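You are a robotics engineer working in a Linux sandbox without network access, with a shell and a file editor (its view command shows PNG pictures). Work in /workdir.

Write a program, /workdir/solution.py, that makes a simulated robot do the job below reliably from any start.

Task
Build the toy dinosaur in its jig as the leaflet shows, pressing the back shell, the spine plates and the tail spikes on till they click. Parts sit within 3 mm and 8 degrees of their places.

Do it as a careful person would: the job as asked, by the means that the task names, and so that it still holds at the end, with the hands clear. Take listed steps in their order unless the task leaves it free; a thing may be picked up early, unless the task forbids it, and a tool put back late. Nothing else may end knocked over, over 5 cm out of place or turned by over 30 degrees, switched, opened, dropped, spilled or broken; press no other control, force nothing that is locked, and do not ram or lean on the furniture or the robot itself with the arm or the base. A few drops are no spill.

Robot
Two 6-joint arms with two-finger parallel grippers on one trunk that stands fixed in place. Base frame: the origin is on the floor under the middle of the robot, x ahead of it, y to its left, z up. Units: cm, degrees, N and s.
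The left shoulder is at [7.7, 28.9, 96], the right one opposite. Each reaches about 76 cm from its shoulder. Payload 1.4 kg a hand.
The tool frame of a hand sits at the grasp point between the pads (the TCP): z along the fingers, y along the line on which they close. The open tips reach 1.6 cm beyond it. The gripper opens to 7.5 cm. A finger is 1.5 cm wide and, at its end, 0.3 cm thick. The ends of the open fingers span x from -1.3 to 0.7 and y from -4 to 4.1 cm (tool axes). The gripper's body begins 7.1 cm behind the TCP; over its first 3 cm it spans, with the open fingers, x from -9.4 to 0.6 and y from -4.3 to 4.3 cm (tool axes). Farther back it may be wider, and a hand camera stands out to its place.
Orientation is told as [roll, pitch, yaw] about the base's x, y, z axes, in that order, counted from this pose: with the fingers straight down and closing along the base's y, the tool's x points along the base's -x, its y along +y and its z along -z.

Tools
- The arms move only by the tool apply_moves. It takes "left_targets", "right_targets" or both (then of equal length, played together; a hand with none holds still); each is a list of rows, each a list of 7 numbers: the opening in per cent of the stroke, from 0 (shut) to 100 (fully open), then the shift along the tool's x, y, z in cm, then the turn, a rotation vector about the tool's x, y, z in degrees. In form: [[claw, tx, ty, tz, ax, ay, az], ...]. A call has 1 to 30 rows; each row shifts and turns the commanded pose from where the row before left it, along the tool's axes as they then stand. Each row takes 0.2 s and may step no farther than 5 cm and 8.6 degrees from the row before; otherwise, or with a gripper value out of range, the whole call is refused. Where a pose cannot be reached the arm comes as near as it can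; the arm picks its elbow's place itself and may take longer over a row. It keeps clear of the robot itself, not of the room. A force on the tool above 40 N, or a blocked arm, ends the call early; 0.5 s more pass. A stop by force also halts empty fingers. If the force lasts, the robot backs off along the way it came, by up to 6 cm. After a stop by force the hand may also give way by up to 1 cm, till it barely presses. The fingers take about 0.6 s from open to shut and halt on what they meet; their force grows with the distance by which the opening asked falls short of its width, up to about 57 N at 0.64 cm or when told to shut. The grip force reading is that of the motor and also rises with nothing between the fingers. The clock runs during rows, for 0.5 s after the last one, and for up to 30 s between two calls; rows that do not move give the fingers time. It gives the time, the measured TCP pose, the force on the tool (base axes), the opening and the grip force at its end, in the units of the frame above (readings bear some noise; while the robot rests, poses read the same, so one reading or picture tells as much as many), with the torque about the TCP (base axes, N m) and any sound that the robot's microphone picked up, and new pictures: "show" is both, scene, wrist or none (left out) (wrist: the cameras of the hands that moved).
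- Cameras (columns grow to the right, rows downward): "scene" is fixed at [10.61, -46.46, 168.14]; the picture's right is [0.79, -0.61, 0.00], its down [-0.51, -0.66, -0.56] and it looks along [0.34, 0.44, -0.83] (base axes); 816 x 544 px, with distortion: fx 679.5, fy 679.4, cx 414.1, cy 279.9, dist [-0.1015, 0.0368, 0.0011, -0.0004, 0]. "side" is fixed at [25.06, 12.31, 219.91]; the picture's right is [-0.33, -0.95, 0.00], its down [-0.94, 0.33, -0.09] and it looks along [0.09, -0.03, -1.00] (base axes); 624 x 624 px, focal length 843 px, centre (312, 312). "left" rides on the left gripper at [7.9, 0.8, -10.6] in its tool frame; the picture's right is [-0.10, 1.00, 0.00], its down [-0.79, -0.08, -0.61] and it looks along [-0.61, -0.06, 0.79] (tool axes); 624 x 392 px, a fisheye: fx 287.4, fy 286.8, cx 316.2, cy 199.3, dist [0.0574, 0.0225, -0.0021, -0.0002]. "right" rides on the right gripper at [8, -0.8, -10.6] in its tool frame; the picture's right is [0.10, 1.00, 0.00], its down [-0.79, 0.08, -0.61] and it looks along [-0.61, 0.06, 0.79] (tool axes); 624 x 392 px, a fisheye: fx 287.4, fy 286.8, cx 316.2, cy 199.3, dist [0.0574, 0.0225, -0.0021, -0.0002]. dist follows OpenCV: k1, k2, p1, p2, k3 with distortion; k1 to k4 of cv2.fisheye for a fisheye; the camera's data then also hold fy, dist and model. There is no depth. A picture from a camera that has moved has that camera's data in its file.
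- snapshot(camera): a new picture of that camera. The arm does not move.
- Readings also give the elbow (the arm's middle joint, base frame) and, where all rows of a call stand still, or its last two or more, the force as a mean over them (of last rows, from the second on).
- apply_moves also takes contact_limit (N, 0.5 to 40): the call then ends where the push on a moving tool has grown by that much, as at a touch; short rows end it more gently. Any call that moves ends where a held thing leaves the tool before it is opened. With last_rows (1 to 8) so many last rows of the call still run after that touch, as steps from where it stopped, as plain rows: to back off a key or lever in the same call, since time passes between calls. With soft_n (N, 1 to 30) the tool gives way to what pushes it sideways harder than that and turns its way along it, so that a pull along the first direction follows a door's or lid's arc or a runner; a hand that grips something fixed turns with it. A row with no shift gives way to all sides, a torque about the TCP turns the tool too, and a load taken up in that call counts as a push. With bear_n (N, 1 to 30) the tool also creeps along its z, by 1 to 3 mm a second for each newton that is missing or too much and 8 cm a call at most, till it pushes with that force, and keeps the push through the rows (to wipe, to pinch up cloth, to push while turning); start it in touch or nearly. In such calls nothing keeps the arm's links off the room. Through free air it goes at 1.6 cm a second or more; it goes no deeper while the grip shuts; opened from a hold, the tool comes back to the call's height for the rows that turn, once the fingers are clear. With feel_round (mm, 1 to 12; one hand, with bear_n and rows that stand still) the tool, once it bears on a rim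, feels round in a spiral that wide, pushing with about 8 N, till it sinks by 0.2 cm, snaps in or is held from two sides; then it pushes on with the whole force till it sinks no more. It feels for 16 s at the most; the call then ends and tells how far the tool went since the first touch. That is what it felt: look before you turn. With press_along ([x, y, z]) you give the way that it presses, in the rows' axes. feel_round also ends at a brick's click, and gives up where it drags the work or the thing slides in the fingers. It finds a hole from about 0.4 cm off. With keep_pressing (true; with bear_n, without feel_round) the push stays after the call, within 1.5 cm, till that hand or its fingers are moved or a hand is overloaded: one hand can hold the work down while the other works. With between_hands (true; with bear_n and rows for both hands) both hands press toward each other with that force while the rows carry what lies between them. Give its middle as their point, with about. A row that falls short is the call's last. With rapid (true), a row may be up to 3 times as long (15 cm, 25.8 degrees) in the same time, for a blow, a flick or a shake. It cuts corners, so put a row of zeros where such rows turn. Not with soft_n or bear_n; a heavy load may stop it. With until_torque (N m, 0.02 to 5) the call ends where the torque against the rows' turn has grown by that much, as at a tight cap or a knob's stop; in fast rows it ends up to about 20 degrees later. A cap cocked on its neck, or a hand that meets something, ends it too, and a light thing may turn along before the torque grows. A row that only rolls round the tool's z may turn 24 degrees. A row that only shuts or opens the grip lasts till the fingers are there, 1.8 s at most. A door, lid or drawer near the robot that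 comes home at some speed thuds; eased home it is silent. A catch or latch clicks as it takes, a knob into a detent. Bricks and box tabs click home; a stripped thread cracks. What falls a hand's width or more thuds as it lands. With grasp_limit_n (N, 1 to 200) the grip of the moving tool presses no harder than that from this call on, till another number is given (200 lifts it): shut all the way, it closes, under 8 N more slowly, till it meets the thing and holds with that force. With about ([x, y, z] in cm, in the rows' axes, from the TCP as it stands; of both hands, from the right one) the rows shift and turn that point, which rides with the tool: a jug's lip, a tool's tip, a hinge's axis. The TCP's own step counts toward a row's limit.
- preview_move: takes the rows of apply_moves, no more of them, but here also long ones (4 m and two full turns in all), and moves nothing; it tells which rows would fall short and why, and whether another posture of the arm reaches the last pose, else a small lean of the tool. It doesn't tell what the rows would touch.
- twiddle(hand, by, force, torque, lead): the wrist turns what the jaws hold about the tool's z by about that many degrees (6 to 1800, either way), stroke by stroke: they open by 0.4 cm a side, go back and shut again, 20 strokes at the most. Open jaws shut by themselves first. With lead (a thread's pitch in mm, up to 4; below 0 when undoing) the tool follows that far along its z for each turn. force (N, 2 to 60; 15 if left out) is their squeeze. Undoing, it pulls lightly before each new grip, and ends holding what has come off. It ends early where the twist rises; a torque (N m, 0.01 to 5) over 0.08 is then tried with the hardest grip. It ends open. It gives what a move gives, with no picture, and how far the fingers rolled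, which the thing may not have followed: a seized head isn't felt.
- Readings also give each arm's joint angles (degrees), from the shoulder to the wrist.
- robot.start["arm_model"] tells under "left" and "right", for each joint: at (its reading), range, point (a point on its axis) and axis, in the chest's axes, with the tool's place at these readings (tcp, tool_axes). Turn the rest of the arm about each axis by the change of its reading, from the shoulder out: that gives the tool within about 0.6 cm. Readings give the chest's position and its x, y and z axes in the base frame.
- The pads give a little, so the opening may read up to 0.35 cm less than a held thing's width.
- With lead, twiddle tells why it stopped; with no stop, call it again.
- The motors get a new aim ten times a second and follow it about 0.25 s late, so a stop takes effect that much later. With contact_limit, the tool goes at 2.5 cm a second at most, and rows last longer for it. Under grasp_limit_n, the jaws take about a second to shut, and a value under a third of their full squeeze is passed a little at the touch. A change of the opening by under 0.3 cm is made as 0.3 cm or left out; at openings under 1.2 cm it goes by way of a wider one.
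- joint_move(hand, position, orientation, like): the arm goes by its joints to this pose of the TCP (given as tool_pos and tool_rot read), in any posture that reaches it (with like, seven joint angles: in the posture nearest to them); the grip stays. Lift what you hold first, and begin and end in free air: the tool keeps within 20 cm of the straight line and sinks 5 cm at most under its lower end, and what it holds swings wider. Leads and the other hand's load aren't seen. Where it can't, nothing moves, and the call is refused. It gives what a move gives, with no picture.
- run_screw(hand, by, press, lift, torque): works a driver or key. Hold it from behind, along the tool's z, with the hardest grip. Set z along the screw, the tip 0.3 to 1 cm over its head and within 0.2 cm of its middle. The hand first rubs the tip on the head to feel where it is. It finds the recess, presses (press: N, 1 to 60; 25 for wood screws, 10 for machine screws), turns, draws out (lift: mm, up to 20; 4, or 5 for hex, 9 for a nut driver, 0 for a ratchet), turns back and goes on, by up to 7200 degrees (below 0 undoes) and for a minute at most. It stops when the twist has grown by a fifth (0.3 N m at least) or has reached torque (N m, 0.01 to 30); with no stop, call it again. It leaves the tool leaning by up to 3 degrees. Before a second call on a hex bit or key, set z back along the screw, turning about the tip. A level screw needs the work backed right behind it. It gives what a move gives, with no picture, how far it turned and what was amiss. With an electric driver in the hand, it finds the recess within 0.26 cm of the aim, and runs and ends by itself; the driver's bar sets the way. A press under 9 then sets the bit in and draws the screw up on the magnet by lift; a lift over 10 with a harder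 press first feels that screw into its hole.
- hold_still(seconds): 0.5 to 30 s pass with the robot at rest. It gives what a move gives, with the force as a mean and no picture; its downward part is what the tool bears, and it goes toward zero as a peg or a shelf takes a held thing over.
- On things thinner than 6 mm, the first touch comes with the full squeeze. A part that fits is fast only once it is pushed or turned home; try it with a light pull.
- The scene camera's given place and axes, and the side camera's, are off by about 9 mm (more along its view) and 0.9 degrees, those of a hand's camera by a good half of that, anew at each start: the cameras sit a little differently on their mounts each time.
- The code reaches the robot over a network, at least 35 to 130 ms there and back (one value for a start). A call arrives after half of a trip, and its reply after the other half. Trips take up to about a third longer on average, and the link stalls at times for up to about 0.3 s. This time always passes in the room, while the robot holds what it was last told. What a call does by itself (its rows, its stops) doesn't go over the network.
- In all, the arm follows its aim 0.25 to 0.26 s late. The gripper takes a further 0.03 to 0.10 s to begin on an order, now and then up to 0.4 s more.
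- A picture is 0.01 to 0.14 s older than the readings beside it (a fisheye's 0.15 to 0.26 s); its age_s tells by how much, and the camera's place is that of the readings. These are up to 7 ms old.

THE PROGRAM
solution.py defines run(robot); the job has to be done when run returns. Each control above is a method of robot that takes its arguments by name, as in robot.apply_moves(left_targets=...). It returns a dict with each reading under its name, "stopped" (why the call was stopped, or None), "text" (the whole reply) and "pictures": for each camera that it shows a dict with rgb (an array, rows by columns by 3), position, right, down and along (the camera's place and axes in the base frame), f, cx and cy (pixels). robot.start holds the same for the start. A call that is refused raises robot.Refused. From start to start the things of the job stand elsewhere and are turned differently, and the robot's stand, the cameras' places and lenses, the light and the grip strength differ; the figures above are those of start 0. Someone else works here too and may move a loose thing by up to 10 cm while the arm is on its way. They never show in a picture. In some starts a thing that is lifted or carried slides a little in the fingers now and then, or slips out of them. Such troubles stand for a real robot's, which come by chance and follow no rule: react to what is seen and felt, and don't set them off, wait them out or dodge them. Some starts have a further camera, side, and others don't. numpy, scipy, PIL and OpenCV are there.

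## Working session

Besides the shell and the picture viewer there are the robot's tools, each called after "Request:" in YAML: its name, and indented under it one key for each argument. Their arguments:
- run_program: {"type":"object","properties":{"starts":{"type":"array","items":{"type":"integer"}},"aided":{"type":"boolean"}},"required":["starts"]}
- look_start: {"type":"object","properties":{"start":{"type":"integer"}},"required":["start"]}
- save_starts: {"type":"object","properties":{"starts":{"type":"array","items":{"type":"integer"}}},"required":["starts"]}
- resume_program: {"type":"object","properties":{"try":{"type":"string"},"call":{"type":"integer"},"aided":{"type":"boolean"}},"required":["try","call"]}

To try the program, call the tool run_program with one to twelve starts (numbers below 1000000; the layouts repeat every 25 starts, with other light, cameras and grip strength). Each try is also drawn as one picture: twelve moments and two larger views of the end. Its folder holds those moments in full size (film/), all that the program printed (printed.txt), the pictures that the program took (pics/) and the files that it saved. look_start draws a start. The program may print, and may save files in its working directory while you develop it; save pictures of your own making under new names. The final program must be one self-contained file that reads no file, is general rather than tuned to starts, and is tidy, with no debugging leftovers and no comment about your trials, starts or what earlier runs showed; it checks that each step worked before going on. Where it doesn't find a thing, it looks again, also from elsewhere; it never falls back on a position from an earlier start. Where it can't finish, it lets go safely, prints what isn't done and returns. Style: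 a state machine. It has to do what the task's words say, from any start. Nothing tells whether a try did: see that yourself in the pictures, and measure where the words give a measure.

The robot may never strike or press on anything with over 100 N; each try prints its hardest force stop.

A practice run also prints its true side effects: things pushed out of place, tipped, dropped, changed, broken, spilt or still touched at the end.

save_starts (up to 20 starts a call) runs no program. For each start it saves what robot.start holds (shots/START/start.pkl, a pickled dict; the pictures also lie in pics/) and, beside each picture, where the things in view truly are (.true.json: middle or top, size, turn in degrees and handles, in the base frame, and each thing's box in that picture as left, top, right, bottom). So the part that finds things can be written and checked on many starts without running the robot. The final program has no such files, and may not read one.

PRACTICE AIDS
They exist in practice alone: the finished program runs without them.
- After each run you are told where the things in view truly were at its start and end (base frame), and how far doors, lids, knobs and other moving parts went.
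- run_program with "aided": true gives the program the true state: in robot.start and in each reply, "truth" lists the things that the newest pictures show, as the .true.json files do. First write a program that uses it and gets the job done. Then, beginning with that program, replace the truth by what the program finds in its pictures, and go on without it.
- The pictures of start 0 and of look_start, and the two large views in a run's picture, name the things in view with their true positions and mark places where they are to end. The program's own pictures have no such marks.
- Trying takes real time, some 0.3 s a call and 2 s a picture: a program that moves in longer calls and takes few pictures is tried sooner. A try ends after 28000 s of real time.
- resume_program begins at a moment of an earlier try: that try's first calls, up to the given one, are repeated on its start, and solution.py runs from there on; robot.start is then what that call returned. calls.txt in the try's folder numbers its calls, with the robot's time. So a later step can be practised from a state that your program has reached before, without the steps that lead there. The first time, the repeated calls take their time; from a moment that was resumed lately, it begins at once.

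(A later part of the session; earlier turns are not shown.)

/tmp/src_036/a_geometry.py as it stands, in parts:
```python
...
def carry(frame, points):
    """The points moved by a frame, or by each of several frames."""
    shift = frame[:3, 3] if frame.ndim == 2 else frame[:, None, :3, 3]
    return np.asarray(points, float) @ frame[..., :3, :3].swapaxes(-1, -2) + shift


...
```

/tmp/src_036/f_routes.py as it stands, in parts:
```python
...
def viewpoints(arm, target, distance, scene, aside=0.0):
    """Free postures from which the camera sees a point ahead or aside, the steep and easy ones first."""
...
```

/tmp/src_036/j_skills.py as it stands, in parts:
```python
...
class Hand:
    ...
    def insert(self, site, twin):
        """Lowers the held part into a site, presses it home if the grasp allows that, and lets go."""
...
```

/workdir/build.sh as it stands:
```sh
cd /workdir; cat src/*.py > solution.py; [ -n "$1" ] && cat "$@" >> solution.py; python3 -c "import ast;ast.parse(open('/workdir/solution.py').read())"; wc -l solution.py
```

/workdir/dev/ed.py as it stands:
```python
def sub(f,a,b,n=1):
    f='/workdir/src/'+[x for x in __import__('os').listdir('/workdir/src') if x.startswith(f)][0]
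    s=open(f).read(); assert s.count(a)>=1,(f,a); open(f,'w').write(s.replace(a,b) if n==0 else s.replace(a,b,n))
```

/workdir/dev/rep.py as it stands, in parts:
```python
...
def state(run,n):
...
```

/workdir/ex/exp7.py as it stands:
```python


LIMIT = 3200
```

Request:
run_program:
  starts: [48,49,50,51,52,53,54,55,56,57,58,72]
  aided: true

```text
start 48: the program ran to its end; ended at 25 s after 24 calls; force stops 0; side effects: none; picture: runs/036_start48/film.png
truly, at the start (base frame, cm): belly shell middle [40.8, 37.0, 74.1], turned 104.0 degrees; dinosaur leg middle [30.5, 21.4, 75.6], turned -129.0 degrees; dinosaur leg middle [43.7, 23.8, 75.6], turned 84.0 degrees; dinosaur leg middle [25.6, 40.8, 75.6], turned -35.0 degrees; dinosaur leg middle [36.7, 49.6, 74.8], turned -17.0 degrees; dinosaur head middle [33.9, -38.8, 74.1], turned 51.0 degrees; dinosaur tail middle [32.0, -23.0, 74.1], turned 54.0 degrees; back shell middle [54.3, 27.2, 74.9], turned 89.0 degrees; small spine plate middle [46.0, -26.0, 74.6], turned -90.0 degrees; medium spine plate middle [46.0, -36.0, 74.9], turned -90.0 degrees; large spine plate middle [51.5, -26.0, 75.2], turned -90.0 degrees; medium spine plate middle [46.0, -21.0, 74.9], turned -90.0 degrees; small spine plate middle [51.5, -21.0, 74.6], turned -90.0 degrees; medium spine plate middle [51.5, -31.0, 74.9], turned -90.0 degrees; small spine plate middle [46.0, -31.0, 74.6], turned -90.0 degrees; small spine plate middle [51.5, -36.0, 74.6], turned -90.0 degrees
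truly, at the end (base frame, cm): belly shell middle [40.8, 37.0, 74.1], turned 104.0 degrees; dinosaur leg middle [30.5, 21.4, 75.6], turned -129.0 degrees; dinosaur leg middle [43.7, 23.8, 75.6], turned 84.0 degrees; dinosaur leg middle [25.6, 40.8, 75.6], turned -35.0 degrees; dinosaur leg middle [36.7, 49.6, 74.8], turned -17.0 degrees; dinosaur head middle [33.9, -38.8, 74.1], turned 51.0 degrees; dinosaur tail middle [32.0, -23.0, 74.1], turned 54.0 degrees; back shell middle [54.3, 27.2, 74.9], turned 89.0 degrees; small spine plate middle [46.0, -26.0, 74.6], turned -90.0 degrees; medium spine plate middle [46.0, -36.0, 74.9], turned -90.0 degrees; large spine plate middle [51.5, -26.0, 75.2], turned -90.0 degrees; medium spine plate middle [46.0, -21.0, 74.9], turned -90.0 degrees; small spine plate middle [51.5, -21.0, 74.6], turned -90.0 degrees; medium spine plate middle [51.5, -31.0, 74.9], turned -90.0 degrees; small spine plate middle [46.0, -31.0, 74.6], turned -90.0 degrees; small spine plate middle [51.5, -36.0, 74.6], turned -90.0 degrees
^^^^^^^^^^
  File "solution.py", line 169, in first_hit
    ray, piece = np.nonzero((spare < 0) | (ahead > 0) & (ahead ** 2 > spare))
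    ^^^^^^^^^^
ValueError: too many values to unpack (expected 2)

calls 24 pics 12 sim 25 cpu 1 wall 60

start 49: the program ran to its end; ended at 23 s after 24 calls; force stops 0; side effects: none; picture: runs/036_start49/film.png
truly, at the start (base frame, cm): belly shell middle [36.5, 34.5, 74.1], turned -86.0 degrees; dinosaur leg middle [30.0, 38.2, 75.6], turned 15.0 degrees; dinosaur leg middle [21.1, 30.4, 75.6], turned 43.0 degrees; dinosaur leg middle [21.1, 39.8, 75.6], turned 141.0 degrees; dinosaur leg middle [45.5, 40.1, 75.6], turned 117.0 degrees; dinosaur head middle [25.7, -34.0, 74.1], turned -50.0 degrees; dinosaur tail middle [45.8, -1.5, 74.1], turned 101.0 degrees; back shell middle [28.8, 51.9, 74.2], turned 91.0 degrees; small spine plate middle [41.0, -21.0, 74.6], turned -90.0 degrees; medium spine plate middle [41.0, -31.0, 74.9], turned -90.0 degrees; large spine plate middle [46.5, -21.0, 75.2], turned -90.0 degrees; medium spine plate middle [41.0, -16.0, 74.9], turned -90.0 degrees; small spine plate middle [46.5, -16.0, 74.6], turned -90.0 degrees; medium spine plate middle [46.5, -26.0, 74.9], turned -90.0 degrees; small spine plate middle [41.0, -26.0, 74.6], turned -90.0 degrees; small spine plate middle [46.5, -31.0, 74.6], turned -90.0 degrees
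truly, at the end (base frame, cm): belly shell middle [36.5, 34.5, 74.1], turned -86.0 degrees; dinosaur leg middle [30.0, 38.2, 75.6], turned 15.0 degrees; dinosaur leg middle [21.1, 30.4, 75.6], turned 43.0 degrees; dinosaur leg middle [21.1, 39.8, 75.6], turned 141.0 degrees; dinosaur leg middle [45.5, 40.1, 75.6], turned 117.0 degrees; dinosaur head middle [25.7, -34.0, 74.1], turned -50.0 degrees; dinosaur tail middle [45.8, -1.5, 74.1], turned 101.0 degrees; back shell middle [28.8, 51.9, 74.2], turned 91.0 degrees; small spine plate middle [41.0, -21.0, 74.6], turned -90.0 degrees; medium spine plate middle [41.0, -31.0, 74.9], turned -90.0 degrees; large spine plate middle [46.5, -21.0, 75.2], turned -90.0 degrees; medium spine plate middle [41.0, -16.0, 74.9], turned -90.0 degrees; small spine plate middle [46.5, -16.0, 74.6], turned -90.0 degrees; medium spine plate middle [46.5, -26.0, 74.9], turned -90.0 degrees; small spine plate middle [41.0, -26.0, 74.6], turned -90.0 degrees; small spine plate middle [46.5, -31.0, 74.6], turned -90.0 degrees
^^^^^^^^^^
  File "solution.py", line 169, in first_hit
    ray, piece = np.nonzero((spare < 0) | (ahead > 0) & (ahead ** 2 > spare))
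    ^^^^^^^^^^
ValueError: too many values to unpack (expected 2)

calls 24 pics 12 sim 23 cpu 1 wall 28

start 50: the program ran to its end; ended at 24 s after 24 calls; force stops 0; side effects: none; picture: runs/036_start50/film.png
truly, at the start (base frame, cm): belly shell middle [30.1, 30.9, 74.1], turned 82.0 degrees; dinosaur leg middle [44.2, 46.8, 73.2], turned 5.0 degrees; dinosaur leg middle [58.8, 10.1, 75.6], turned 141.0 degrees; dinosaur leg middle [39.6, 50.3, 74.8], turned 179.0 degrees; dinosaur leg middle [36.7, 39.4, 75.6], turned -6.0 degrees; dinosaur head middle [34.6, -19.3, 74.1], turned 8.0 degrees; dinosaur tail middle [34.8, -8.2, 74.1], turned -87.0 degrees; back shell middle [47.3, 32.4, 74.9], turned -178.0 degrees; small spine plate middle [51.0, -26.0, 74.6], turned -90.0 degrees; medium spine plate middle [51.0, -36.0, 74.9], turned -90.0 degrees; large spine plate middle [56.5, -26.0, 75.2], turned -90.0 degrees; medium spine plate middle [51.0, -21.0, 74.9], turned -90.0 degrees; small spine plate middle [56.5, -21.0, 74.6], turned -90.0 degrees; medium spine plate middle [56.5, -31.0, 74.9], turned -90.0 degrees; small spine plate middle [51.0, -31.0, 74.6], turned -90.0 degrees; small spine plate middle [56.5, -36.0, 74.6], turned -90.0 degrees
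truly, at the end (base frame, cm): belly shell middle [30.1, 30.9, 74.1], turned 82.0 degrees; dinosaur leg middle [44.2, 46.8, 73.2], turned 5.0 degrees; dinosaur leg middle [58.8, 10.1, 75.6], turned 141.0 degrees; dinosaur leg middle [39.6, 50.3, 74.8], turned 179.0 degrees; dinosaur leg middle [36.7, 39.4, 75.6], turned -6.0 degrees; dinosaur head middle [34.6, -19.3, 74.1], turned 8.0 degrees; dinosaur tail middle [34.8, -8.2, 74.1], turned -87.0 degrees; back shell middle [47.3, 32.4, 74.9], turned -178.0 degrees; small spine plate middle [51.0, -26.0, 74.6], turned -90.0 degrees; medium spine plate middle [51.0, -36.0, 74.9], turned -90.0 degrees; large spine plate middle [56.5, -26.0, 75.2], turned -90.0 degrees; medium spine plate middle [51.0, -21.0, 74.9], turned -90.0 degrees; small spine plate middle [56.5, -21.0, 74.6], turned -90.0 degrees; medium spine plate middle [56.5, -31.0, 74.9], turned -90.0 degrees; small spine plate middle [51.0, -31.0, 74.6], turned -90.0 degrees; small spine plate middle [56.5, -36.0, 74.6], turned -90.0 degrees
^^^^^^^^^^
  File "solution.py", line 169, in first_hit
    ray, piece = np.nonzero((spare < 0) | (ahead > 0) & (ahead ** 2 > spare))
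    ^^^^^^^^^^
ValueError: too many values to unpack (expected 2)

calls 24 pics 12 sim 24 cpu 2 wall 27

start 51: the program ran to its end; ended at 25 s after 24 calls; force stops 0; side effects: none; picture: runs/036_start51/film.png
truly, at the start (base frame, cm): belly shell middle [32.0, 42.9, 74.1], turned 83.0 degrees; dinosaur leg middle [25.4, 45.1, 75.6], turned -37.0 degrees; dinosaur leg middle [40.0, 49.5, 74.8], turned -57.0 degrees; dinosaur leg middle [28.0, 22.4, 75.6], turned 172.0 degrees; dinosaur leg middle [54.6, 19.5, 75.6], turned -122.0 degrees; dinosaur head middle [28.9, -22.4, 74.1], turned -100.0 degrees; dinosaur tail middle [24.0, 0.7, 74.1], turned -80.0 degrees; back shell middle [59.6, 40.3, 74.2], turned 48.0 degrees; small spine plate middle [46.0, -21.0, 74.6], turned -90.0 degrees; medium spine plate middle [46.0, -31.0, 74.9], turned -90.0 degrees; large spine plate middle [51.5, -21.0, 75.2], turned -90.0 degrees; medium spine plate middle [46.0, -16.0, 74.9], turned -90.0 degrees; small spine plate middle [51.5, -16.0, 74.6], turned -90.0 degrees; medium spine plate middle [51.5, -26.0, 74.9], turned -90.0 degrees; small spine plate middle [46.0, -26.0, 74.6], turned -90.0 degrees; small spine plate middle [51.5, -31.0, 74.6], turned -90.0 degrees
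truly, at the end (base frame, cm): belly shell middle [32.0, 42.9, 74.1], turned 83.0 degrees; dinosaur leg middle [25.4, 45.1, 75.6], turned -37.0 degrees; dinosaur leg middle [40.0, 49.5, 74.8], turned -57.0 degrees; dinosaur leg middle [28.0, 22.4, 75.6], turned 172.0 degrees; dinosaur leg middle [54.6, 19.5, 75.6], turned -122.0 degrees; dinosaur head middle [28.9, -22.4, 74.1], turned -100.0 degrees; dinosaur tail middle [24.0, 0.7, 74.1], turned -80.0 degrees; back shell middle [59.6, 40.3, 74.2], turned 48.0 degrees; small spine plate middle [46.0, -21.0, 74.6], turned -90.0 degrees; medium spine plate middle [46.0, -31.0, 74.9], turned -90.0 degrees; large spine plate middle [51.5, -21.0, 75.2], turned -90.0 degrees; medium spine plate middle [46.0, -16.0, 74.9], turned -90.0 degrees; small spine plate middle [51.5, -16.0, 74.6], turned -90.0 degrees; medium spine plate middle [51.5, -26.0, 74.9], turned -90.0 degrees; small spine plate middle [46.0, -26.0, 74.6], turned -90.0 degrees; small spine plate middle [51.5, -31.0, 74.6], turned -90.0 degrees
^^^^^^^^^^
  File "solution.py", line 169, in first_hit
    ray, piece = np.nonzero((spare < 0) | (ahead > 0) & (ahead ** 2 > spare))
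    ^^^^^^^^^^
ValueError: too many values to unpack (expected 2)

calls 24 pics 12 sim 25 cpu 2 wall 30

start 52: the program ran to its end; ended at 24 s after 24 calls; force stops 0; side effects: none; picture: runs/036_start52/film.png
truly, at the start (base frame, cm): belly shell middle [51.5, 29.5, 74.1], turned -86.0 degrees; dinosaur leg middle [42.8, 44.5, 74.8], turned 8.0 degrees; dinosaur leg middle [38.2, 19.9, 75.6], turned -146.0 degrees; dinosaur leg middle [62.0, 8.2, 75.6], turned 126.0 degrees; dinosaur leg middle [48.1, 39.8, 75.6], turned 137.0 degrees; dinosaur head middle [42.5, -39.8, 74.1], turned -170.0 degrees; dinosaur tail middle [39.8, -8.2, 74.1], turned -87.0 degrees; back shell middle [63.3, 40.3, 74.9], turned -111.0 degrees; small spine plate middle [56.0, -26.0, 74.6], turned -90.0 degrees; medium spine plate middle [56.0, -36.0, 74.9], turned -90.0 degrees; large spine plate middle [61.5, -26.0, 75.2], turned -90.0 degrees; medium spine plate middle [56.0, -21.0, 74.9], turned -90.0 degrees; small spine plate middle [61.5, -21.0, 74.6], turned -90.0 degrees; medium spine plate middle [61.5, -31.0, 74.9], turned -90.0 degrees; small spine plate middle [56.0, -31.0, 74.6], turned -90.0 degrees; small spine plate middle [61.5, -36.0, 74.6], turned -90.0 degrees
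truly, at the end (base frame, cm): belly shell middle [51.5, 29.5, 74.1], turned -86.0 degrees; dinosaur leg middle [42.8, 44.5, 74.8], turned 8.0 degrees; dinosaur leg middle [38.2, 19.9, 75.6], turned -146.0 degrees; dinosaur leg middle [62.0, 8.2, 75.6], turned 126.0 degrees; dinosaur leg middle [48.1, 39.8, 75.6], turned 137.0 degrees; dinosaur head middle [42.5, -39.8, 74.1], turned -170.0 degrees; dinosaur tail middle [39.8, -8.2, 74.1], turned -87.0 degrees; back shell middle [63.3, 40.3, 74.9], turned -111.0 degrees; small spine plate middle [56.0, -26.0, 74.6], turned -90.0 degrees; medium spine plate middle [56.0, -36.0, 74.9], turned -90.0 degrees; large spine plate middle [61.5, -26.0, 75.2], turned -90.0 degrees; medium spine plate middle [56.0, -21.0, 74.9], turned -90.0 degrees; small spine plate middle [61.5, -21.0, 74.6], turned -90.0 degrees; medium spine plate middle [61.5, -31.0, 74.9], turned -90.0 degrees; small spine plate middle [56.0, -31.0, 74.6], turned -90.0 degrees; small spine plate middle [61.5, -36.0, 74.6], turned -90.0 degrees
^^^^^^^^^^
  File "solution.py", line 169, in first_hit
    ray, piece = np.nonzero((spare < 0) | (ahead > 0) & (ahead ** 2 > spare))
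    ^^^^^^^^^^
ValueError: too many values to unpack (expected 2)

calls 24 pics 12 sim 24 cpu 2 wall 28

start 53: the program ran to its end; ended at 23 s after 24 calls; force stops 0; side effects: none; picture: runs/036_start53/film.png
truly, at the start (base frame, cm): belly shell middle [34.7, 48.7, 74.1], turned -12.0 degrees; dinosaur leg middle [19.1, 48.3, 75.6], turned 48.0 degrees; dinosaur leg middle [47.1, 30.0, 75.6], turned -151.0 degrees; dinosaur leg middle [32.4, 36.2, 75.6], turned -23.0 degrees; dinosaur leg middle [22.9, 27.4, 75.6], turned 101.0 degrees; dinosaur head middle [49.5, -5.3, 74.1], turned 87.0 degrees; dinosaur tail middle [24.8, 1.8, 74.1], turned -87.0 degrees; back shell middle [52.7, 45.4, 74.5], turned -21.0 degrees; small spine plate middle [41.0, -16.0, 74.6], turned -90.0 degrees; medium spine plate middle [41.0, -26.0, 74.9], turned -90.0 degrees; large spine plate middle [46.5, -16.0, 75.2], turned -90.0 degrees; medium spine plate middle [41.0, -11.0, 74.9], turned -90.0 degrees; small spine plate middle [46.5, -11.0, 74.6], turned -90.0 degrees; medium spine plate middle [46.5, -21.0, 74.9], turned -90.0 degrees; small spine plate middle [41.0, -21.0, 74.6], turned -90.0 degrees; small spine plate middle [46.5, -26.0, 74.6], turned -90.0 degrees
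truly, at the end (base frame, cm): belly shell middle [34.7, 48.7, 74.1], turned -12.0 degrees; dinosaur leg middle [19.1, 48.3, 75.6], turned 48.0 degrees; dinosaur leg middle [47.1, 30.0, 75.6], turned -151.0 degrees; dinosaur leg middle [32.4, 36.2, 75.6], turned -23.0 degrees; dinosaur leg middle [22.9, 27.4, 75.6], turned 101.0 degrees; dinosaur head middle [49.5, -5.3, 74.1], turned 87.0 degrees; dinosaur tail middle [24.8, 1.8, 74.1], turned -87.0 degrees; back shell middle [52.7, 45.4, 74.5], turned -21.0 degrees; small spine plate middle [41.0, -16.0, 74.6], turned -90.0 degrees; medium spine plate middle [41.0, -26.0, 74.9], turned -90.0 degrees; large spine plate middle [46.5, -16.0, 75.2], turned -90.0 degrees; medium spine plate middle [41.0, -11.0, 74.9], turned -90.0 degrees; small spine plate middle [46.5, -11.0, 74.6], turned -90.0 degrees; medium spine plate middle [46.5, -21.0, 74.9], turned -90.0 degrees; small spine plate middle [41.0, -21.0, 74.6], turned -90.0 degrees; small spine plate middle [46.5, -26.0, 74.6], turned -90.0 degrees
^^^^^^^^^^
  File "solution.py", line 169, in first_hit
    ray, piece = np.nonzero((spare < 0) | (ahead > 0) & (ahead ** 2 > spare))
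    ^^^^^^^^^^
ValueError: too many values to unpack (expected 2)

calls 24 pics 12 sim 23 cpu 2 wall 61

start 54: the program ran to its end; ended at 23 s after 24 calls; force stops 0; side effects: none; picture: runs/036_start54/film.png
truly, at the start (base frame, cm): belly shell middle [29.8, 60.3, 73.3], turned -175.0 degrees; dinosaur leg middle [37.7, 38.6, 75.6], turned -168.0 degrees; dinosaur leg middle [26.9, 19.7, 75.6], turned -103.0 degrees; dinosaur leg middle [27.4, 37.1, 75.6], turned 76.0 degrees; dinosaur leg middle [51.2, 30.9, 75.6], turned -7.0 degrees; dinosaur head middle [48.9, -35.0, 73.7], turned 78.0 degrees; dinosaur tail middle [53.1, 5.5, 74.1], turned -102.0 degrees; back shell middle [55.3, 44.8, 74.9], turned -121.0 degrees; small spine plate middle [46.0, -16.0, 74.6], turned -90.0 degrees; medium spine plate middle [46.0, -26.0, 74.9], turned -90.0 degrees; large spine plate middle [51.5, -16.0, 75.2], turned -90.0 degrees; medium spine plate middle [46.0, -11.0, 74.9], turned -90.0 degrees; small spine plate middle [51.5, -11.0, 74.6], turned -90.0 degrees; medium spine plate middle [51.5, -21.0, 74.9], turned -90.0 degrees; small spine plate middle [46.0, -21.0, 74.6], turned -90.0 degrees; small spine plate middle [51.5, -26.0, 74.6], turned -90.0 degrees
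truly, at the end (base frame, cm): belly shell middle [29.8, 60.3, 73.3], turned -175.0 degrees; dinosaur leg middle [37.7, 38.6, 75.6], turned -168.0 degrees; dinosaur leg middle [26.9, 19.7, 75.6], turned -103.0 degrees; dinosaur leg middle [27.4, 37.1, 75.6], turned 76.0 degrees; dinosaur leg middle [51.2, 30.9, 75.6], turned -7.0 degrees; dinosaur head middle [48.9, -35.0, 73.7], turned 78.0 degrees; dinosaur tail middle [53.1, 5.5, 74.1], turned -102.0 degrees; back shell middle [55.3, 44.8, 74.9], turned -121.0 degrees; small spine plate middle [46.0, -16.0, 74.6], turned -90.0 degrees; medium spine plate middle [46.0, -26.0, 74.9], turned -90.0 degrees; large spine plate middle [51.5, -16.0, 75.2], turned -90.0 degrees; medium spine plate middle [46.0, -11.0, 74.9], turned -90.0 degrees; small spine plate middle [51.5, -11.0, 74.6], turned -90.0 degrees; medium spine plate middle [51.5, -21.0, 74.9], turned -90.0 degrees; small spine plate middle [46.0, -21.0, 74.6], turned -90.0 degrees; small spine plate middle [51.5, -26.0, 74.6], turned -90.0 degrees
^^^^^^^^^^
  File "solution.py", line 169, in first_hit
    ray, piece = np.nonzero((spare < 0) | (ahead > 0) & (ahead ** 2 > spare))
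    ^^^^^^^^^^
ValueError: too many values to unpack (expected 2)

calls 24 pics 12 sim 23 cpu 1 wall 28

start 55: the program ran to its end; ended at 25 s after 24 calls; force stops 0; side effects: none; picture: runs/036_start55/film.png
truly, at the start (base frame, cm): belly shell middle [46.5, 34.5, 74.1], turned -86.0 degrees; dinosaur leg middle [29.6, 33.2, 75.6], turned 78.0 degrees; dinosaur leg middle [29.9, 53.5, 74.8], turned -74.0 degrees; dinosaur leg middle [35.6, 22.8, 75.6], turned -151.0 degrees; dinosaur leg middle [60.0, 18.6, 75.6], turned -16.0 degrees; dinosaur head middle [33.1, -21.6, 74.1], turned 178.0 degrees; dinosaur tail middle [34.8, -3.2, 74.1], turned -87.0 degrees; back shell middle [62.9, 42.0, 74.5], turned 120.0 degrees; small spine plate middle [51.0, -21.0, 74.6], turned -90.0 degrees; medium spine plate middle [51.0, -31.0, 74.9], turned -90.0 degrees; large spine plate middle [56.5, -21.0, 75.2], turned -90.0 degrees; medium spine plate middle [51.0, -16.0, 74.9], turned -90.0 degrees; small spine plate middle [56.5, -16.0, 74.6], turned -90.0 degrees; medium spine plate middle [56.5, -26.0, 74.9], turned -90.0 degrees; small spine plate middle [51.0, -26.0, 74.6], turned -90.0 degrees; small spine plate middle [56.5, -31.0, 74.6], turned -90.0 degrees
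truly, at the end (base frame, cm): belly shell middle [46.5, 34.5, 74.1], turned -86.0 degrees; dinosaur leg middle [29.6, 33.2, 75.6], turned 78.0 degrees; dinosaur leg middle [29.9, 53.5, 74.8], turned -74.0 degrees; dinosaur leg middle [35.6, 22.8, 75.6], turned -151.0 degrees; dinosaur leg middle [60.0, 18.6, 75.6], turned -16.0 degrees; dinosaur head middle [33.1, -21.6, 74.1], turned 178.0 degrees; dinosaur tail middle [34.8, -3.2, 74.1], turned -87.0 degrees; back shell middle [62.9, 42.0, 74.5], turned 120.0 degrees; small spine plate middle [51.0, -21.0, 74.6], turned -90.0 degrees; medium spine plate middle [51.0, -31.0, 74.9], turned -90.0 degrees; large spine plate middle [56.5, -21.0, 75.2], turned -90.0 degrees; medium spine plate middle [51.0, -16.0, 74.9], turned -90.0 degrees; small spine plate middle [56.5, -16.0, 74.6], turned -90.0 degrees; medium spine plate middle [56.5, -26.0, 74.9], turned -90.0 degrees; small spine plate middle [51.0, -26.0, 74.6], turned -90.0 degrees; small spine plate middle [56.5, -31.0, 74.6], turned -90.0 degrees
^^^^^^^^^^
  File "solution.py", line 169, in first_hit
    ray, piece = np.nonzero((spare < 0) | (ahead > 0) & (ahead ** 2 > spare))
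    ^^^^^^^^^^
ValueError: too many values to unpack (expected 2)

calls 24 pics 12 sim 25 cpu 1 wall 63

start 56: the program ran to its end; ended at 24 s after 24 calls; force stops 0; side effects: none; picture: runs/036_start56/film.png
truly, at the start (base frame, cm): belly shell middle [34.7, 12.3, 74.1], turned 92.0 degrees; dinosaur leg middle [29.0, 36.1, 75.6], turned 131.0 degrees; dinosaur leg middle [33.0, 22.7, 75.6], turned -58.0 degrees; dinosaur leg middle [41.7, 44.6, 74.8], turned 44.0 degrees; dinosaur leg middle [43.0, 24.3, 75.6], turned -103.0 degrees; dinosaur head middle [54.3, -45.6, 73.7], turned 99.0 degrees; dinosaur tail middle [36.0, -9.8, 74.1], turned -102.0 degrees; back shell middle [60.4, 37.7, 74.9], turned 113.0 degrees; small spine plate middle [51.0, -26.0, 74.6], turned -90.0 degrees; medium spine plate middle [51.0, -36.0, 74.9], turned -90.0 degrees; large spine plate middle [56.5, -26.0, 75.2], turned -90.0 degrees; medium spine plate middle [51.0, -21.0, 74.9], turned -90.0 degrees; small spine plate middle [56.5, -21.0, 74.6], turned -90.0 degrees; medium spine plate middle [56.5, -31.0, 74.9], turned -90.0 degrees; small spine plate middle [51.0, -31.0, 74.6], turned -90.0 degrees; small spine plate middle [56.5, -36.0, 74.6], turned -90.0 degrees
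truly, at the end (base frame, cm): belly shell middle [34.7, 12.3, 74.1], turned 92.0 degrees; dinosaur leg middle [29.0, 36.1, 75.6], turned 131.0 degrees; dinosaur leg middle [33.0, 22.7, 75.6], turned -58.0 degrees; dinosaur leg middle [41.7, 44.6, 74.8], turned 44.0 degrees; dinosaur leg middle [43.0, 24.3, 75.6], turned -103.0 degrees; dinosaur head middle [54.3, -45.6, 73.7], turned 99.0 degrees; dinosaur tail middle [36.0, -9.8, 74.1], turned -102.0 degrees; back shell middle [60.4, 37.7, 74.9], turned 113.0 degrees; small spine plate middle [51.0, -26.0, 74.6], turned -90.0 degrees; medium spine plate middle [51.0, -36.0, 74.9], turned -90.0 degrees; large spine plate middle [56.5, -26.0, 75.2], turned -90.0 degrees; medium spine plate middle [51.0, -21.0, 74.9], turned -90.0 degrees; small spine plate middle [56.5, -21.0, 74.6], turned -90.0 degrees; medium spine plate middle [56.5, -31.0, 74.9], turned -90.0 degrees; small spine plate middle [51.0, -31.0, 74.6], turned -90.0 degrees; small spine plate middle [56.5, -36.0, 74.6], turned -90.0 degrees
^^^^^^^^^^
  File "solution.py", line 169, in first_hit
    ray, piece = np.nonzero((spare < 0) | (ahead > 0) & (ahead ** 2 > spare))
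    ^^^^^^^^^^
ValueError: too many values to unpack (expected 2)

calls 24 pics 12 sim 24 cpu 2 wall 29

start 57: the program ran to its end; ended at 23 s after 24 calls; force stops 0; side effects: none; picture: runs/036_start57/film.png
truly, at the start (base frame, cm): belly shell middle [51.5, 39.5, 74.1], turned -86.0 degrees; dinosaur leg middle [40.9, 43.9, 75.6], turned -9.0 degrees; dinosaur leg middle [40.6, 23.0, 75.6], turned 129.0 degrees; dinosaur leg middle [34.5, 47.1, 75.6], turned 27.0 degrees; dinosaur leg middle [37.9, 33.8, 75.6], turned 2.0 degrees; dinosaur head middle [44.7, -32.1, 73.9], turned 92.0 degrees; dinosaur tail middle [37.3, 1.5, 74.1], turned -129.0 degrees; back shell middle [61.5, 46.6, 74.9], turned -96.0 degrees; small spine plate middle [56.0, -16.0, 74.6], turned -90.0 degrees; medium spine plate middle [56.0, -26.0, 74.9], turned -90.0 degrees; large spine plate middle [61.5, -16.0, 75.2], turned -90.0 degrees; medium spine plate middle [56.0, -11.0, 74.9], turned -90.0 degrees; small spine plate middle [61.5, -11.0, 74.6], turned -90.0 degrees; medium spine plate middle [61.5, -21.0, 74.9], turned -90.0 degrees; small spine plate middle [56.0, -21.0, 74.6], turned -90.0 degrees; small spine plate middle [61.5, -26.0, 74.6], turned -90.0 degrees
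truly, at the end (base frame, cm): belly shell middle [51.5, 39.5, 74.1], turned -86.0 degrees; dinosaur leg middle [40.9, 43.9, 75.6], turned -9.0 degrees; dinosaur leg middle [40.6, 23.0, 75.6], turned 129.0 degrees; dinosaur leg middle [34.5, 47.1, 75.6], turned 27.0 degrees; dinosaur leg middle [37.9, 33.8, 75.6], turned 2.0 degrees; dinosaur head middle [44.7, -32.1, 73.9], turned 92.0 degrees; dinosaur tail middle [37.3, 1.5, 74.1], turned -129.0 degrees; back shell middle [61.5, 46.6, 74.9], turned -96.0 degrees; small spine plate middle [56.0, -16.0, 74.6], turned -90.0 degrees; medium spine plate middle [56.0, -26.0, 74.9], turned -90.0 degrees; large spine plate middle [61.5, -16.0, 75.2], turned -90.0 degrees; medium spine plate middle [56.0, -11.0, 74.9], turned -90.0 degrees; small spine plate middle [61.5, -11.0, 74.6], turned -90.0 degrees; medium spine plate middle [61.5, -21.0, 74.9], turned -90.0 degrees; small spine plate middle [56.0, -21.0, 74.6], turned -90.0 degrees; small spine plate middle [61.5, -26.0, 74.6], turned -90.0 degrees
^^^^^^^^^^
  File "solution.py", line 169, in first_hit
    ray, piece = np.nonzero((spare < 0) | (ahead > 0) & (ahead ** 2 > spare))
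    ^^^^^^^^^^
ValueError: too many values to unpack (expected 2)

calls 24 pics 12 sim 23 cpu 2 wall 61

start 58: the program ran to its end; ended at 25 s after 24 calls; force stops 0; side effects: none; picture: runs/036_start58/film.png
truly, at the start (base frame, cm): belly shell middle [44.2, 39.4, 74.1], turned 97.0 degrees; dinosaur leg middle [35.7, 31.9, 75.6], turned -112.0 degrees; dinosaur leg middle [38.0, 21.9, 75.6], turned -46.0 degrees; dinosaur leg middle [36.4, 53.0, 75.6], turned -120.0 degrees; dinosaur leg middle [44.9, 56.7, 73.1], turned -174.0 degrees; dinosaur head middle [34.6, -11.6, 74.1], turned 102.0 degrees; dinosaur tail middle [39.8, 1.8, 74.1], turned -87.0 degrees; back shell middle [69.9, 42.6, 74.2], turned -66.0 degrees; small spine plate middle [56.0, -16.0, 74.6], turned -90.0 degrees; medium spine plate middle [56.0, -26.0, 74.9], turned -90.0 degrees; large spine plate middle [61.5, -16.0, 75.2], turned -90.0 degrees; medium spine plate middle [56.0, -11.0, 74.9], turned -90.0 degrees; small spine plate middle [61.5, -11.0, 74.6], turned -90.0 degrees; medium spine plate middle [61.5, -21.0, 74.9], turned -90.0 degrees; small spine plate middle [56.0, -21.0, 74.6], turned -90.0 degrees; small spine plate middle [61.5, -26.0, 74.6], turned -90.0 degrees
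truly, at the end (base frame, cm): belly shell middle [44.2, 39.4, 74.1], turned 97.0 degrees; dinosaur leg middle [35.7, 31.9, 75.6], turned -112.0 degrees; dinosaur leg middle [38.0, 21.9, 75.6], turned -46.0 degrees; dinosaur leg middle [36.4, 53.0, 75.6], turned -120.0 degrees; dinosaur leg middle [44.9, 56.7, 73.1], turned -174.0 degrees; dinosaur head middle [34.6, -11.6, 74.1], turned 102.0 degrees; dinosaur tail middle [39.8, 1.8, 74.1], turned -87.0 degrees; back shell middle [69.9, 42.6, 74.2], turned -66.0 degrees; small spine plate middle [56.0, -16.0, 74.6], turned -90.0 degrees; medium spine plate middle [56.0, -26.0, 74.9], turned -90.0 degrees; large spine plate middle [61.5, -16.0, 75.2], turned -90.0 degrees; medium spine plate middle [56.0, -11.0, 74.9], turned -90.0 degrees; small spine plate middle [61.5, -11.0, 74.6], turned -90.0 degrees; medium spine plate middle [61.5, -21.0, 74.9], turned -90.0 degrees; small spine plate middle [56.0, -21.0, 74.6], turned -90.0 degrees; small spine plate middle [61.5, -26.0, 74.6], turned -90.0 degrees
^^^^^^^^^^
  File "solution.py", line 169, in first_hit
    ray, piece = np.nonzero((spare < 0) | (ahead > 0) & (ahead ** 2 > spare))
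    ^^^^^^^^^^
ValueError: too many values to unpack (expected 2)

calls 24 pics 12 sim 24 cpu 2 wall 29

start 72: the program ran to its end; ended at 24 s after 24 calls; force stops 0; side effects: none; picture: runs/036_start72/film.png
truly, at the start (base frame, cm): belly shell middle [43.1, 54.8, 74.1], turned 56.0 degrees; dinosaur leg middle [70.4, 47.2, 74.8], turned -66.0 degrees; dinosaur leg middle [37.1, 44.5, 75.6], turned -29.0 degrees; dinosaur leg middle [32.1, 27.5, 75.6], turned -137.0 degrees; dinosaur leg middle [29.2, 21.7, 75.6], turned -161.0 degrees; dinosaur head middle [40.4, -28.2, 73.7], turned -41.0 degrees; dinosaur tail middle [32.7, 8.0, 74.1], turned 85.0 degrees; back shell middle [57.0, 43.4, 74.9], turned -93.0 degrees; small spine plate middle [51.0, -11.0, 74.6], turned -90.0 degrees; medium spine plate middle [51.0, -21.0, 74.9], turned -90.0 degrees; large spine plate middle [56.5, -11.0, 75.2], turned -90.0 degrees; medium spine plate middle [51.0, -6.0, 74.9], turned -90.0 degrees; small spine plate middle [56.5, -6.0, 74.6], turned -90.0 degrees; medium spine plate middle [56.5, -16.0, 74.9], turned -90.0 degrees; small spine plate middle [51.0, -16.0, 74.6], turned -90.0 degrees; small spine plate middle [56.5, -21.0, 74.6], turned -90.0 degrees
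truly, at the end (base frame, cm): belly shell middle [43.1, 54.8, 74.1], turned 56.0 degrees; dinosaur leg middle [70.4, 47.2, 74.8], turned -66.0 degrees; dinosaur leg middle [37.1, 44.5, 75.6], turned -29.0 degrees; dinosaur leg middle [32.1, 27.5, 75.6], turned -137.0 degrees; dinosaur leg middle [29.2, 21.7, 75.6], turned -161.0 degrees; dinosaur head middle [40.4, -28.2, 73.7], turned -41.0 degrees; dinosaur tail middle [32.7, 8.0, 74.1], turned 85.0 degrees; back shell middle [57.0, 43.4, 74.9], turned -93.0 degrees; small spine plate middle [51.0, -11.0, 74.6], turned -90.0 degrees; medium spine plate middle [51.0, -21.0, 74.9], turned -90.0 degrees; large spine plate middle [56.5, -11.0, 75.2], turned -90.0 degrees; medium spine plate middle [51.0, -6.0, 74.9], turned -90.0 degrees; small spine plate middle [56.5, -6.0, 74.6], turned -90.0 degrees; medium spine plate middle [56.5, -16.0, 74.9], turned -90.0 degrees; small spine plate middle [51.0, -16.0, 74.6], turned -90.0 degrees; small spine plate middle [56.5, -21.0, 74.6], turned -90.0 degrees
^^^^^^^^^^
  File "solution.py", line 169, in first_hit
    ray, piece = np.nonzero((spare < 0) | (ahead > 0) & (ahead ** 2 > spare))
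    ^^^^^^^^^^
ValueError: too many values to unpack (expected 2)

calls 24 pics 12 sim 24 cpu 2 wall 29
```

```bash
cd /workdir && sed -n '/^def carry/,/^$/p;/^def first_hit/,/^def /p' src/a_geometry.py; diff -r /tmp/src_034 src | grep -c '^>' ; grep -n "carry(.*\[:3, 3\])" src/*.py | cut -c1-170
```

```text
def carry(frame, points):
    """The points moved by a frame, or by each of several frames."""
    shift = frame[:3, 3] if frame.ndim == 2 else frame[:, None, :3, 3]
    return np.asarray(points, float) @ frame[..., :3, :3].swapaxes(-1, -2) + shift

139
src/f_routes.py:130:    eyes = carry(frames, arm.mount[:3, 3])
src/f_routes.py:142:            eye = carry(arm.calibration.tool(angles), arm.mount[:3, 3])
src/i_planning.py:181:        blind = share_in_sight(bodies[-1], carry(tool, arm.mount[:3, 3]), [*bodies[:-1], arm.beam]) < 0.2
```

```bash
cd /workdir && python3 - <<'E'
import sys; sys.path.insert(0,'/workdir/dev')
from ed import sub
sub('f','''    eyes = carry(frames, arm.mount[:3, 3])
''','''    eyes = (frames @ arm.mount)[:, :3, 3]
''')
E
printf '\n\nLIMIT = 800\n' > ex/exp11.py; bash build.sh ex/zlog.py ex/exp11.py; cd dev; python3 - <<'E'
from rep import *
b=state('034_start42',1682); b.scene.flops=[]
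print(len(viewpoints(b.arms[0],np.array([-8.,12,0]),29,b.scene)),len(viewpoints(b.arms[1],np.r_[(-8,-12),0],29,b.scene)))
E
```

```text
2705 solution.py
40 37
```

Request:
run_program:
  starts: [72]
  aided: true

```text
start 72: the program ran to its end; ended at 1007 s after 801 calls; force stops 0; side effects: dino back is still touched; picture: runs/037_start72/film.png
truly, at the start (base frame, cm): belly shell middle [43.1, 54.8, 74.1], turned 56.0 degrees; dinosaur leg middle [70.4, 47.2, 74.8], turned -66.0 degrees; dinosaur leg middle [37.1, 44.5, 75.6], turned -29.0 degrees; dinosaur leg middle [32.1, 27.5, 75.6], turned -137.0 degrees; dinosaur leg middle [29.2, 21.7, 75.6], turned -161.0 degrees; dinosaur head middle [40.4, -28.2, 73.7], turned -41.0 degrees; dinosaur tail middle [32.7, 8.0, 74.1], turned 85.0 degrees; back shell middle [57.0, 43.4, 74.9], turned -93.0 degrees; small spine plate middle [51.0, -11.0, 74.6], turned -90.0 degrees; medium spine plate middle [51.0, -21.0, 74.9], turned -90.0 degrees; large spine plate middle [56.5, -11.0, 75.2], turned -90.0 degrees; medium spine plate middle [51.0, -6.0, 74.9], turned -90.0 degrees; small spine plate middle [56.5, -6.0, 74.6], turned -90.0 degrees; medium spine plate middle [56.5, -16.0, 74.9], turned -90.0 degrees; small spine plate middle [51.0, -16.0, 74.6], turned -90.0 degrees; small spine plate middle [56.5, -21.0, 74.6], turned -90.0 degrees
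truly, at the end (base frame, cm): belly shell middle [45.9, 19.8, 77.3], turned 90.0 degrees; dinosaur leg middle [49.2, 16.5, 76.6], turned -90.0 degrees; dinosaur leg middle [42.6, 16.5, 76.6], turned 91.0 degrees; dinosaur leg middle [42.6, 23.0, 76.7], turned 90.0 degrees; dinosaur leg middle [49.4, 23.0, 76.6], turned -90.0 degrees; dinosaur head middle [46.1, 30.2, 78.4], turned -91.0 degrees; dinosaur tail middle [45.9, 7.2, 78.3], turned -90.0 degrees; back shell middle [45.9, 19.6, 82.2], turned 89.0 degrees; small spine plate middle [51.0, -11.0, 74.6], turned -90.0 degrees; medium spine plate middle [51.0, -21.0, 74.9], turned -90.0 degrees; large spine plate middle [56.5, -11.0, 75.2], turned -90.0 degrees; medium spine plate middle [51.0, -6.0, 74.9], turned -90.0 degrees; small spine plate middle [56.5, -6.0, 74.6], turned -90.0 degrees; medium spine plate middle [56.5, -16.0, 74.9], turned -90.0 degrees; small spine plate middle [51.0, -16.0, 74.6], turned -90.0 degrees; small spine plate middle [56.5, -21.0, 74.6], turned -90.0 degrees
ne 2641, in call
    if self.n > globals().get('LIMIT', 4500): raise RuntimeError('call limit')
                                              ^^^^^^^^^^^^^^^^^^^^^^^^^^^^^^^^
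RuntimeError: call limit

calls 801 pics 117 sim 1007 cpu 226 wall 1119
```

```bash
cd /workdir; python3 dev/ev.py 037 | cut -c1-170 | head -70; uptime; ps aux --sort=-%cpu | head -4 | cut -c1-150
```

```text
== 037_start72 missing ['leg', 'spike'] <73 GONE spike [ 11.84 -47.42 0.56]> | 83 belly l0 e-0 | 130 leg l6->[-10.5 3.4 0. ] | 178 leg l2 e0 | 241 leg l1 e0 | 300 leg l6-
 RuntimeError: call limit

 09:10:36 up 12:24,  0 users,  load average: 0.20, 0.20, 0.20
USER       PID %CPU %MEM    VSZ   RSS TTY      STAT START   TIME COMMAND
root         1  0.4  0.3  68344 15636 ?        S<Ll Dec24   3:11 /process_api --firecracker-init --addr 0.0.0.0:2024 --max-ws-buffer-size 32768 --bloc
root      1523  0.3  0.0      0     0 ?        I    Dec24   2:42 [kdamond.0]
```

```bash
cd /workdir && python3 dev/ev.py 037 | fold -w 200 | head -20; grep -h "STATE\|PLAN\|MISHAP\|found\|missing" runs/037_start72/log.txt | cut -c1-130 | head -90
```

```text
== 037_start72 missing ['leg', 'spike'] <73 GONE spike [ 11.84 -47.42 0.56]> | 83 belly l0 e-0 | 130 leg l6->[-10.5 3.4 0. ] | 178 leg l2 e0 | 241 leg l1 e0 | 300 leg l6->[-10.5 7.4 0. ] | 344 leg l2 
X(0.73 0.4mm 1d) e0 | 420 leg l21->[ 3.4 20. 0. ]rough | 471 leg l1 e0 | 534 head r67->[ -9.7 -20.6 0.1]rough | 590 head r70->[-11.7 -24.6 0.2]rough | 636 head l0 e1 | 698 tail l0 e0 | 763 back l5 X(0
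.53 0.4mm 0d)     if self.n > globals().get('LIMIT', 4500): raise RuntimeError('call limit')
 RuntimeError: call limit

0 0s STATE prepare cpu 0
24 23s STATE survey cpu 2
50 68s missing ['leg', 'spike']
50 68s STATE search cpu 11
54 84s found [] missing ['leg', 'spike']
57 89s found [] missing ['leg', 'spike']
60 94s found [] missing ['leg', 'spike']
63 98s found [] missing ['leg', 'spike']
66 105s found [] missing ['leg', 'spike']
69 110s found [('spike', array([ 11.8, -47.4,   0.6]), np.float64(0.56))] missing ['leg']
73 120s found [('spike', array([ 12.6, -49.6,  -0.2]), np.float64(0.72))] missing ['leg']
76 126s found [] missing ['leg']
79 131s found [] missing ['leg']
83 141s found [('leg', array([24.7, 27.4,  2. ]), np.float64(0.92))] missing []
83 141s STATE choose cpu 15
83 141s PLAN belly shell left cost 0.1 from [-2.9 35.1  1.3] to belly shell [0. 0. 0.]  [[0.0, 1.0, 0.0], [0.0, 0.0, -1.0], [-0.1,
83 141s STATE fetch cpu 16
103 164s STATE deliver cpu 16
130 190s STATE choose cpu 18
130 190s PLAN leg left cost 6.1 from [-13.9   7.8   2.8] to None [-10.5   3.4   0. ]  [[0.0, 1.0, 0.0], [0.0, 0.0, -1.0], [0.78, 0
130 190s STATE fetch cpu 24
154 221s STATE deliver cpu 25
178 244s STATE choose cpu 25
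178 244s PLAN leg left cost 2.1 from [-10.5   4.1   2.8] to leg [-0.  0.  0.]  [[0.0, -1.0, 0.0], [-0.38, 0.0, -0.92], [1.59, 0.0,
178 244s STATE fetch cpu 26
202 271s STATE deliver cpu 27
241 306s STATE choose cpu 29
241 306s PLAN leg left cost 1.1 from [-16.8   1.9   2.8] to leg [ 0. -0.  0.]  [[0.0, 1.0, 0.0], [0.13, 0.0, -0.99], [1.07, 0.0, 5
241 306s STATE fetch cpu 30
263 329s STATE deliver cpu 31
300 361s STATE choose cpu 32
300 361s PLAN leg left cost 6.1 from [-8.9 24.8  2.9] to None [-10.5   7.4   0. ]  [[0.0, 1.0, 0.0], [0.0, 0.0, -1.0], [0.78, 0.0,
300 361s STATE fetch cpu 39
322 389s STATE deliver cpu 39
344 408s STATE choose cpu 40
344 408s PLAN leg left cost 2.1 from [-10.3   7.9   2.8] to leg [-0. -0.  0.]  [[0.0, -1.0, 0.0], [-0.38, 0.0, -0.92], [1.59, 0.0,
344 408s STATE fetch cpu 41
373 438s STATE deliver cpu 41
420 488s STATE choose cpu 44
420 488s PLAN leg left cost 21.3 from [24.7 27.4  2. ] to None [ 3.4 20.   0. ] rough [[-0.49, 0.79, -0.37], [0.78, 0.2, -0.6], [0
420 488s STATE fetch cpu 98
442 542s STATE deliver cpu 99
465 563s STATE choose cpu 99
465 563s STATE search cpu 99
468 569s found [] missing ['leg']
471 572s found [('leg', array([ 4.8, 19.8,  2.9]), np.float64(0.93))] missing []
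471 572s STATE choose cpu 100
471 572s PLAN leg left cost 1.1 from [ 4.8 19.8  2.9] to leg [0. 0. 0.]  [[0.0, 1.0, 0.0], [0.13, 0.0, -0.99], [1.07, 0.0, 5.42]]
471 572s STATE fetch cpu 101
492 595s STATE deliver cpu 101
534 631s STATE choose cpu 103
534 631s PLAN head right cost 66.6 from [ -5.5 -48.    0.9] to None [ -9.7 -20.6   0.1] rough [[-0.19, -0.38, -0.9], [-0.1, 0.92, 
534 631s STATE fetch cpu 153
567 694s STATE deliver cpu 153
584 712s STATE choose cpu 154
584 712s STATE search cpu 154
587 717s found [] missing ['head']
590 721s found [('head', array([ -9.3, -24.4,   1.1]), np.float64(0.72))] missing []
590 721s STATE choose cpu 155
590 721s PLAN head right cost 70.5 from [ -9.3 -24.4   1.1] to None [-11.7 -24.6   0.2] rough [[-0.26, -0.37, -0.89], [0.08, 0.91,
590 721s STATE fetch cpu 211
612 774s STATE deliver cpu 212
630 792s STATE choose cpu 212
630 792s STATE search cpu 212
633 799s found [] missing ['head']
636 803s found [('head', array([-11. , -27.6,   1.3]), np.float64(0.8))] missing []
636 803s STATE choose cpu 213
636 803s PLAN head left cost 0.1 from [-11.  -27.6   1.3] to head [-0. -0. -0.]  [[0.0, 1.0, 0.0], [0.13, 0.0, -0.99], [2.67, 0.0,
636 803s STATE fetch cpu 214
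660 833s STATE deliver cpu 215
698 869s STATE choose cpu 216
698 869s PLAN tail left cost 0.1 from [-13.3 -11.8   1.3] to tail [ 0.  0. -0.]  [[0.0, -1.0, 0.0], [0.13, 0.0, -0.99], [2.97, 0.0
698 869s STATE fetch cpu 216
720 894s STATE deliver cpu 217
758 930s STATE choose cpu 219
758 930s STATE inspect cpu 219
763 945s STATE choose cpu 221
763 945s PLAN back shell left cost 5.4 from [11.  23.7  2.1] to back shell [0. 0. 0.]  [[0.0, -1.0, 0.0], [0.26, 0.0, -0.97], [-0.
763 945s STATE fetch cpu 223
791 980s STATE deliver cpu 224
```

```bash
cd /workdir; rm -rf /tmp/src_036; cp -r src /tmp/src_038; bash build.sh ex/zlog.py ex/exp7.py
```

```text
2705 solution.py
```

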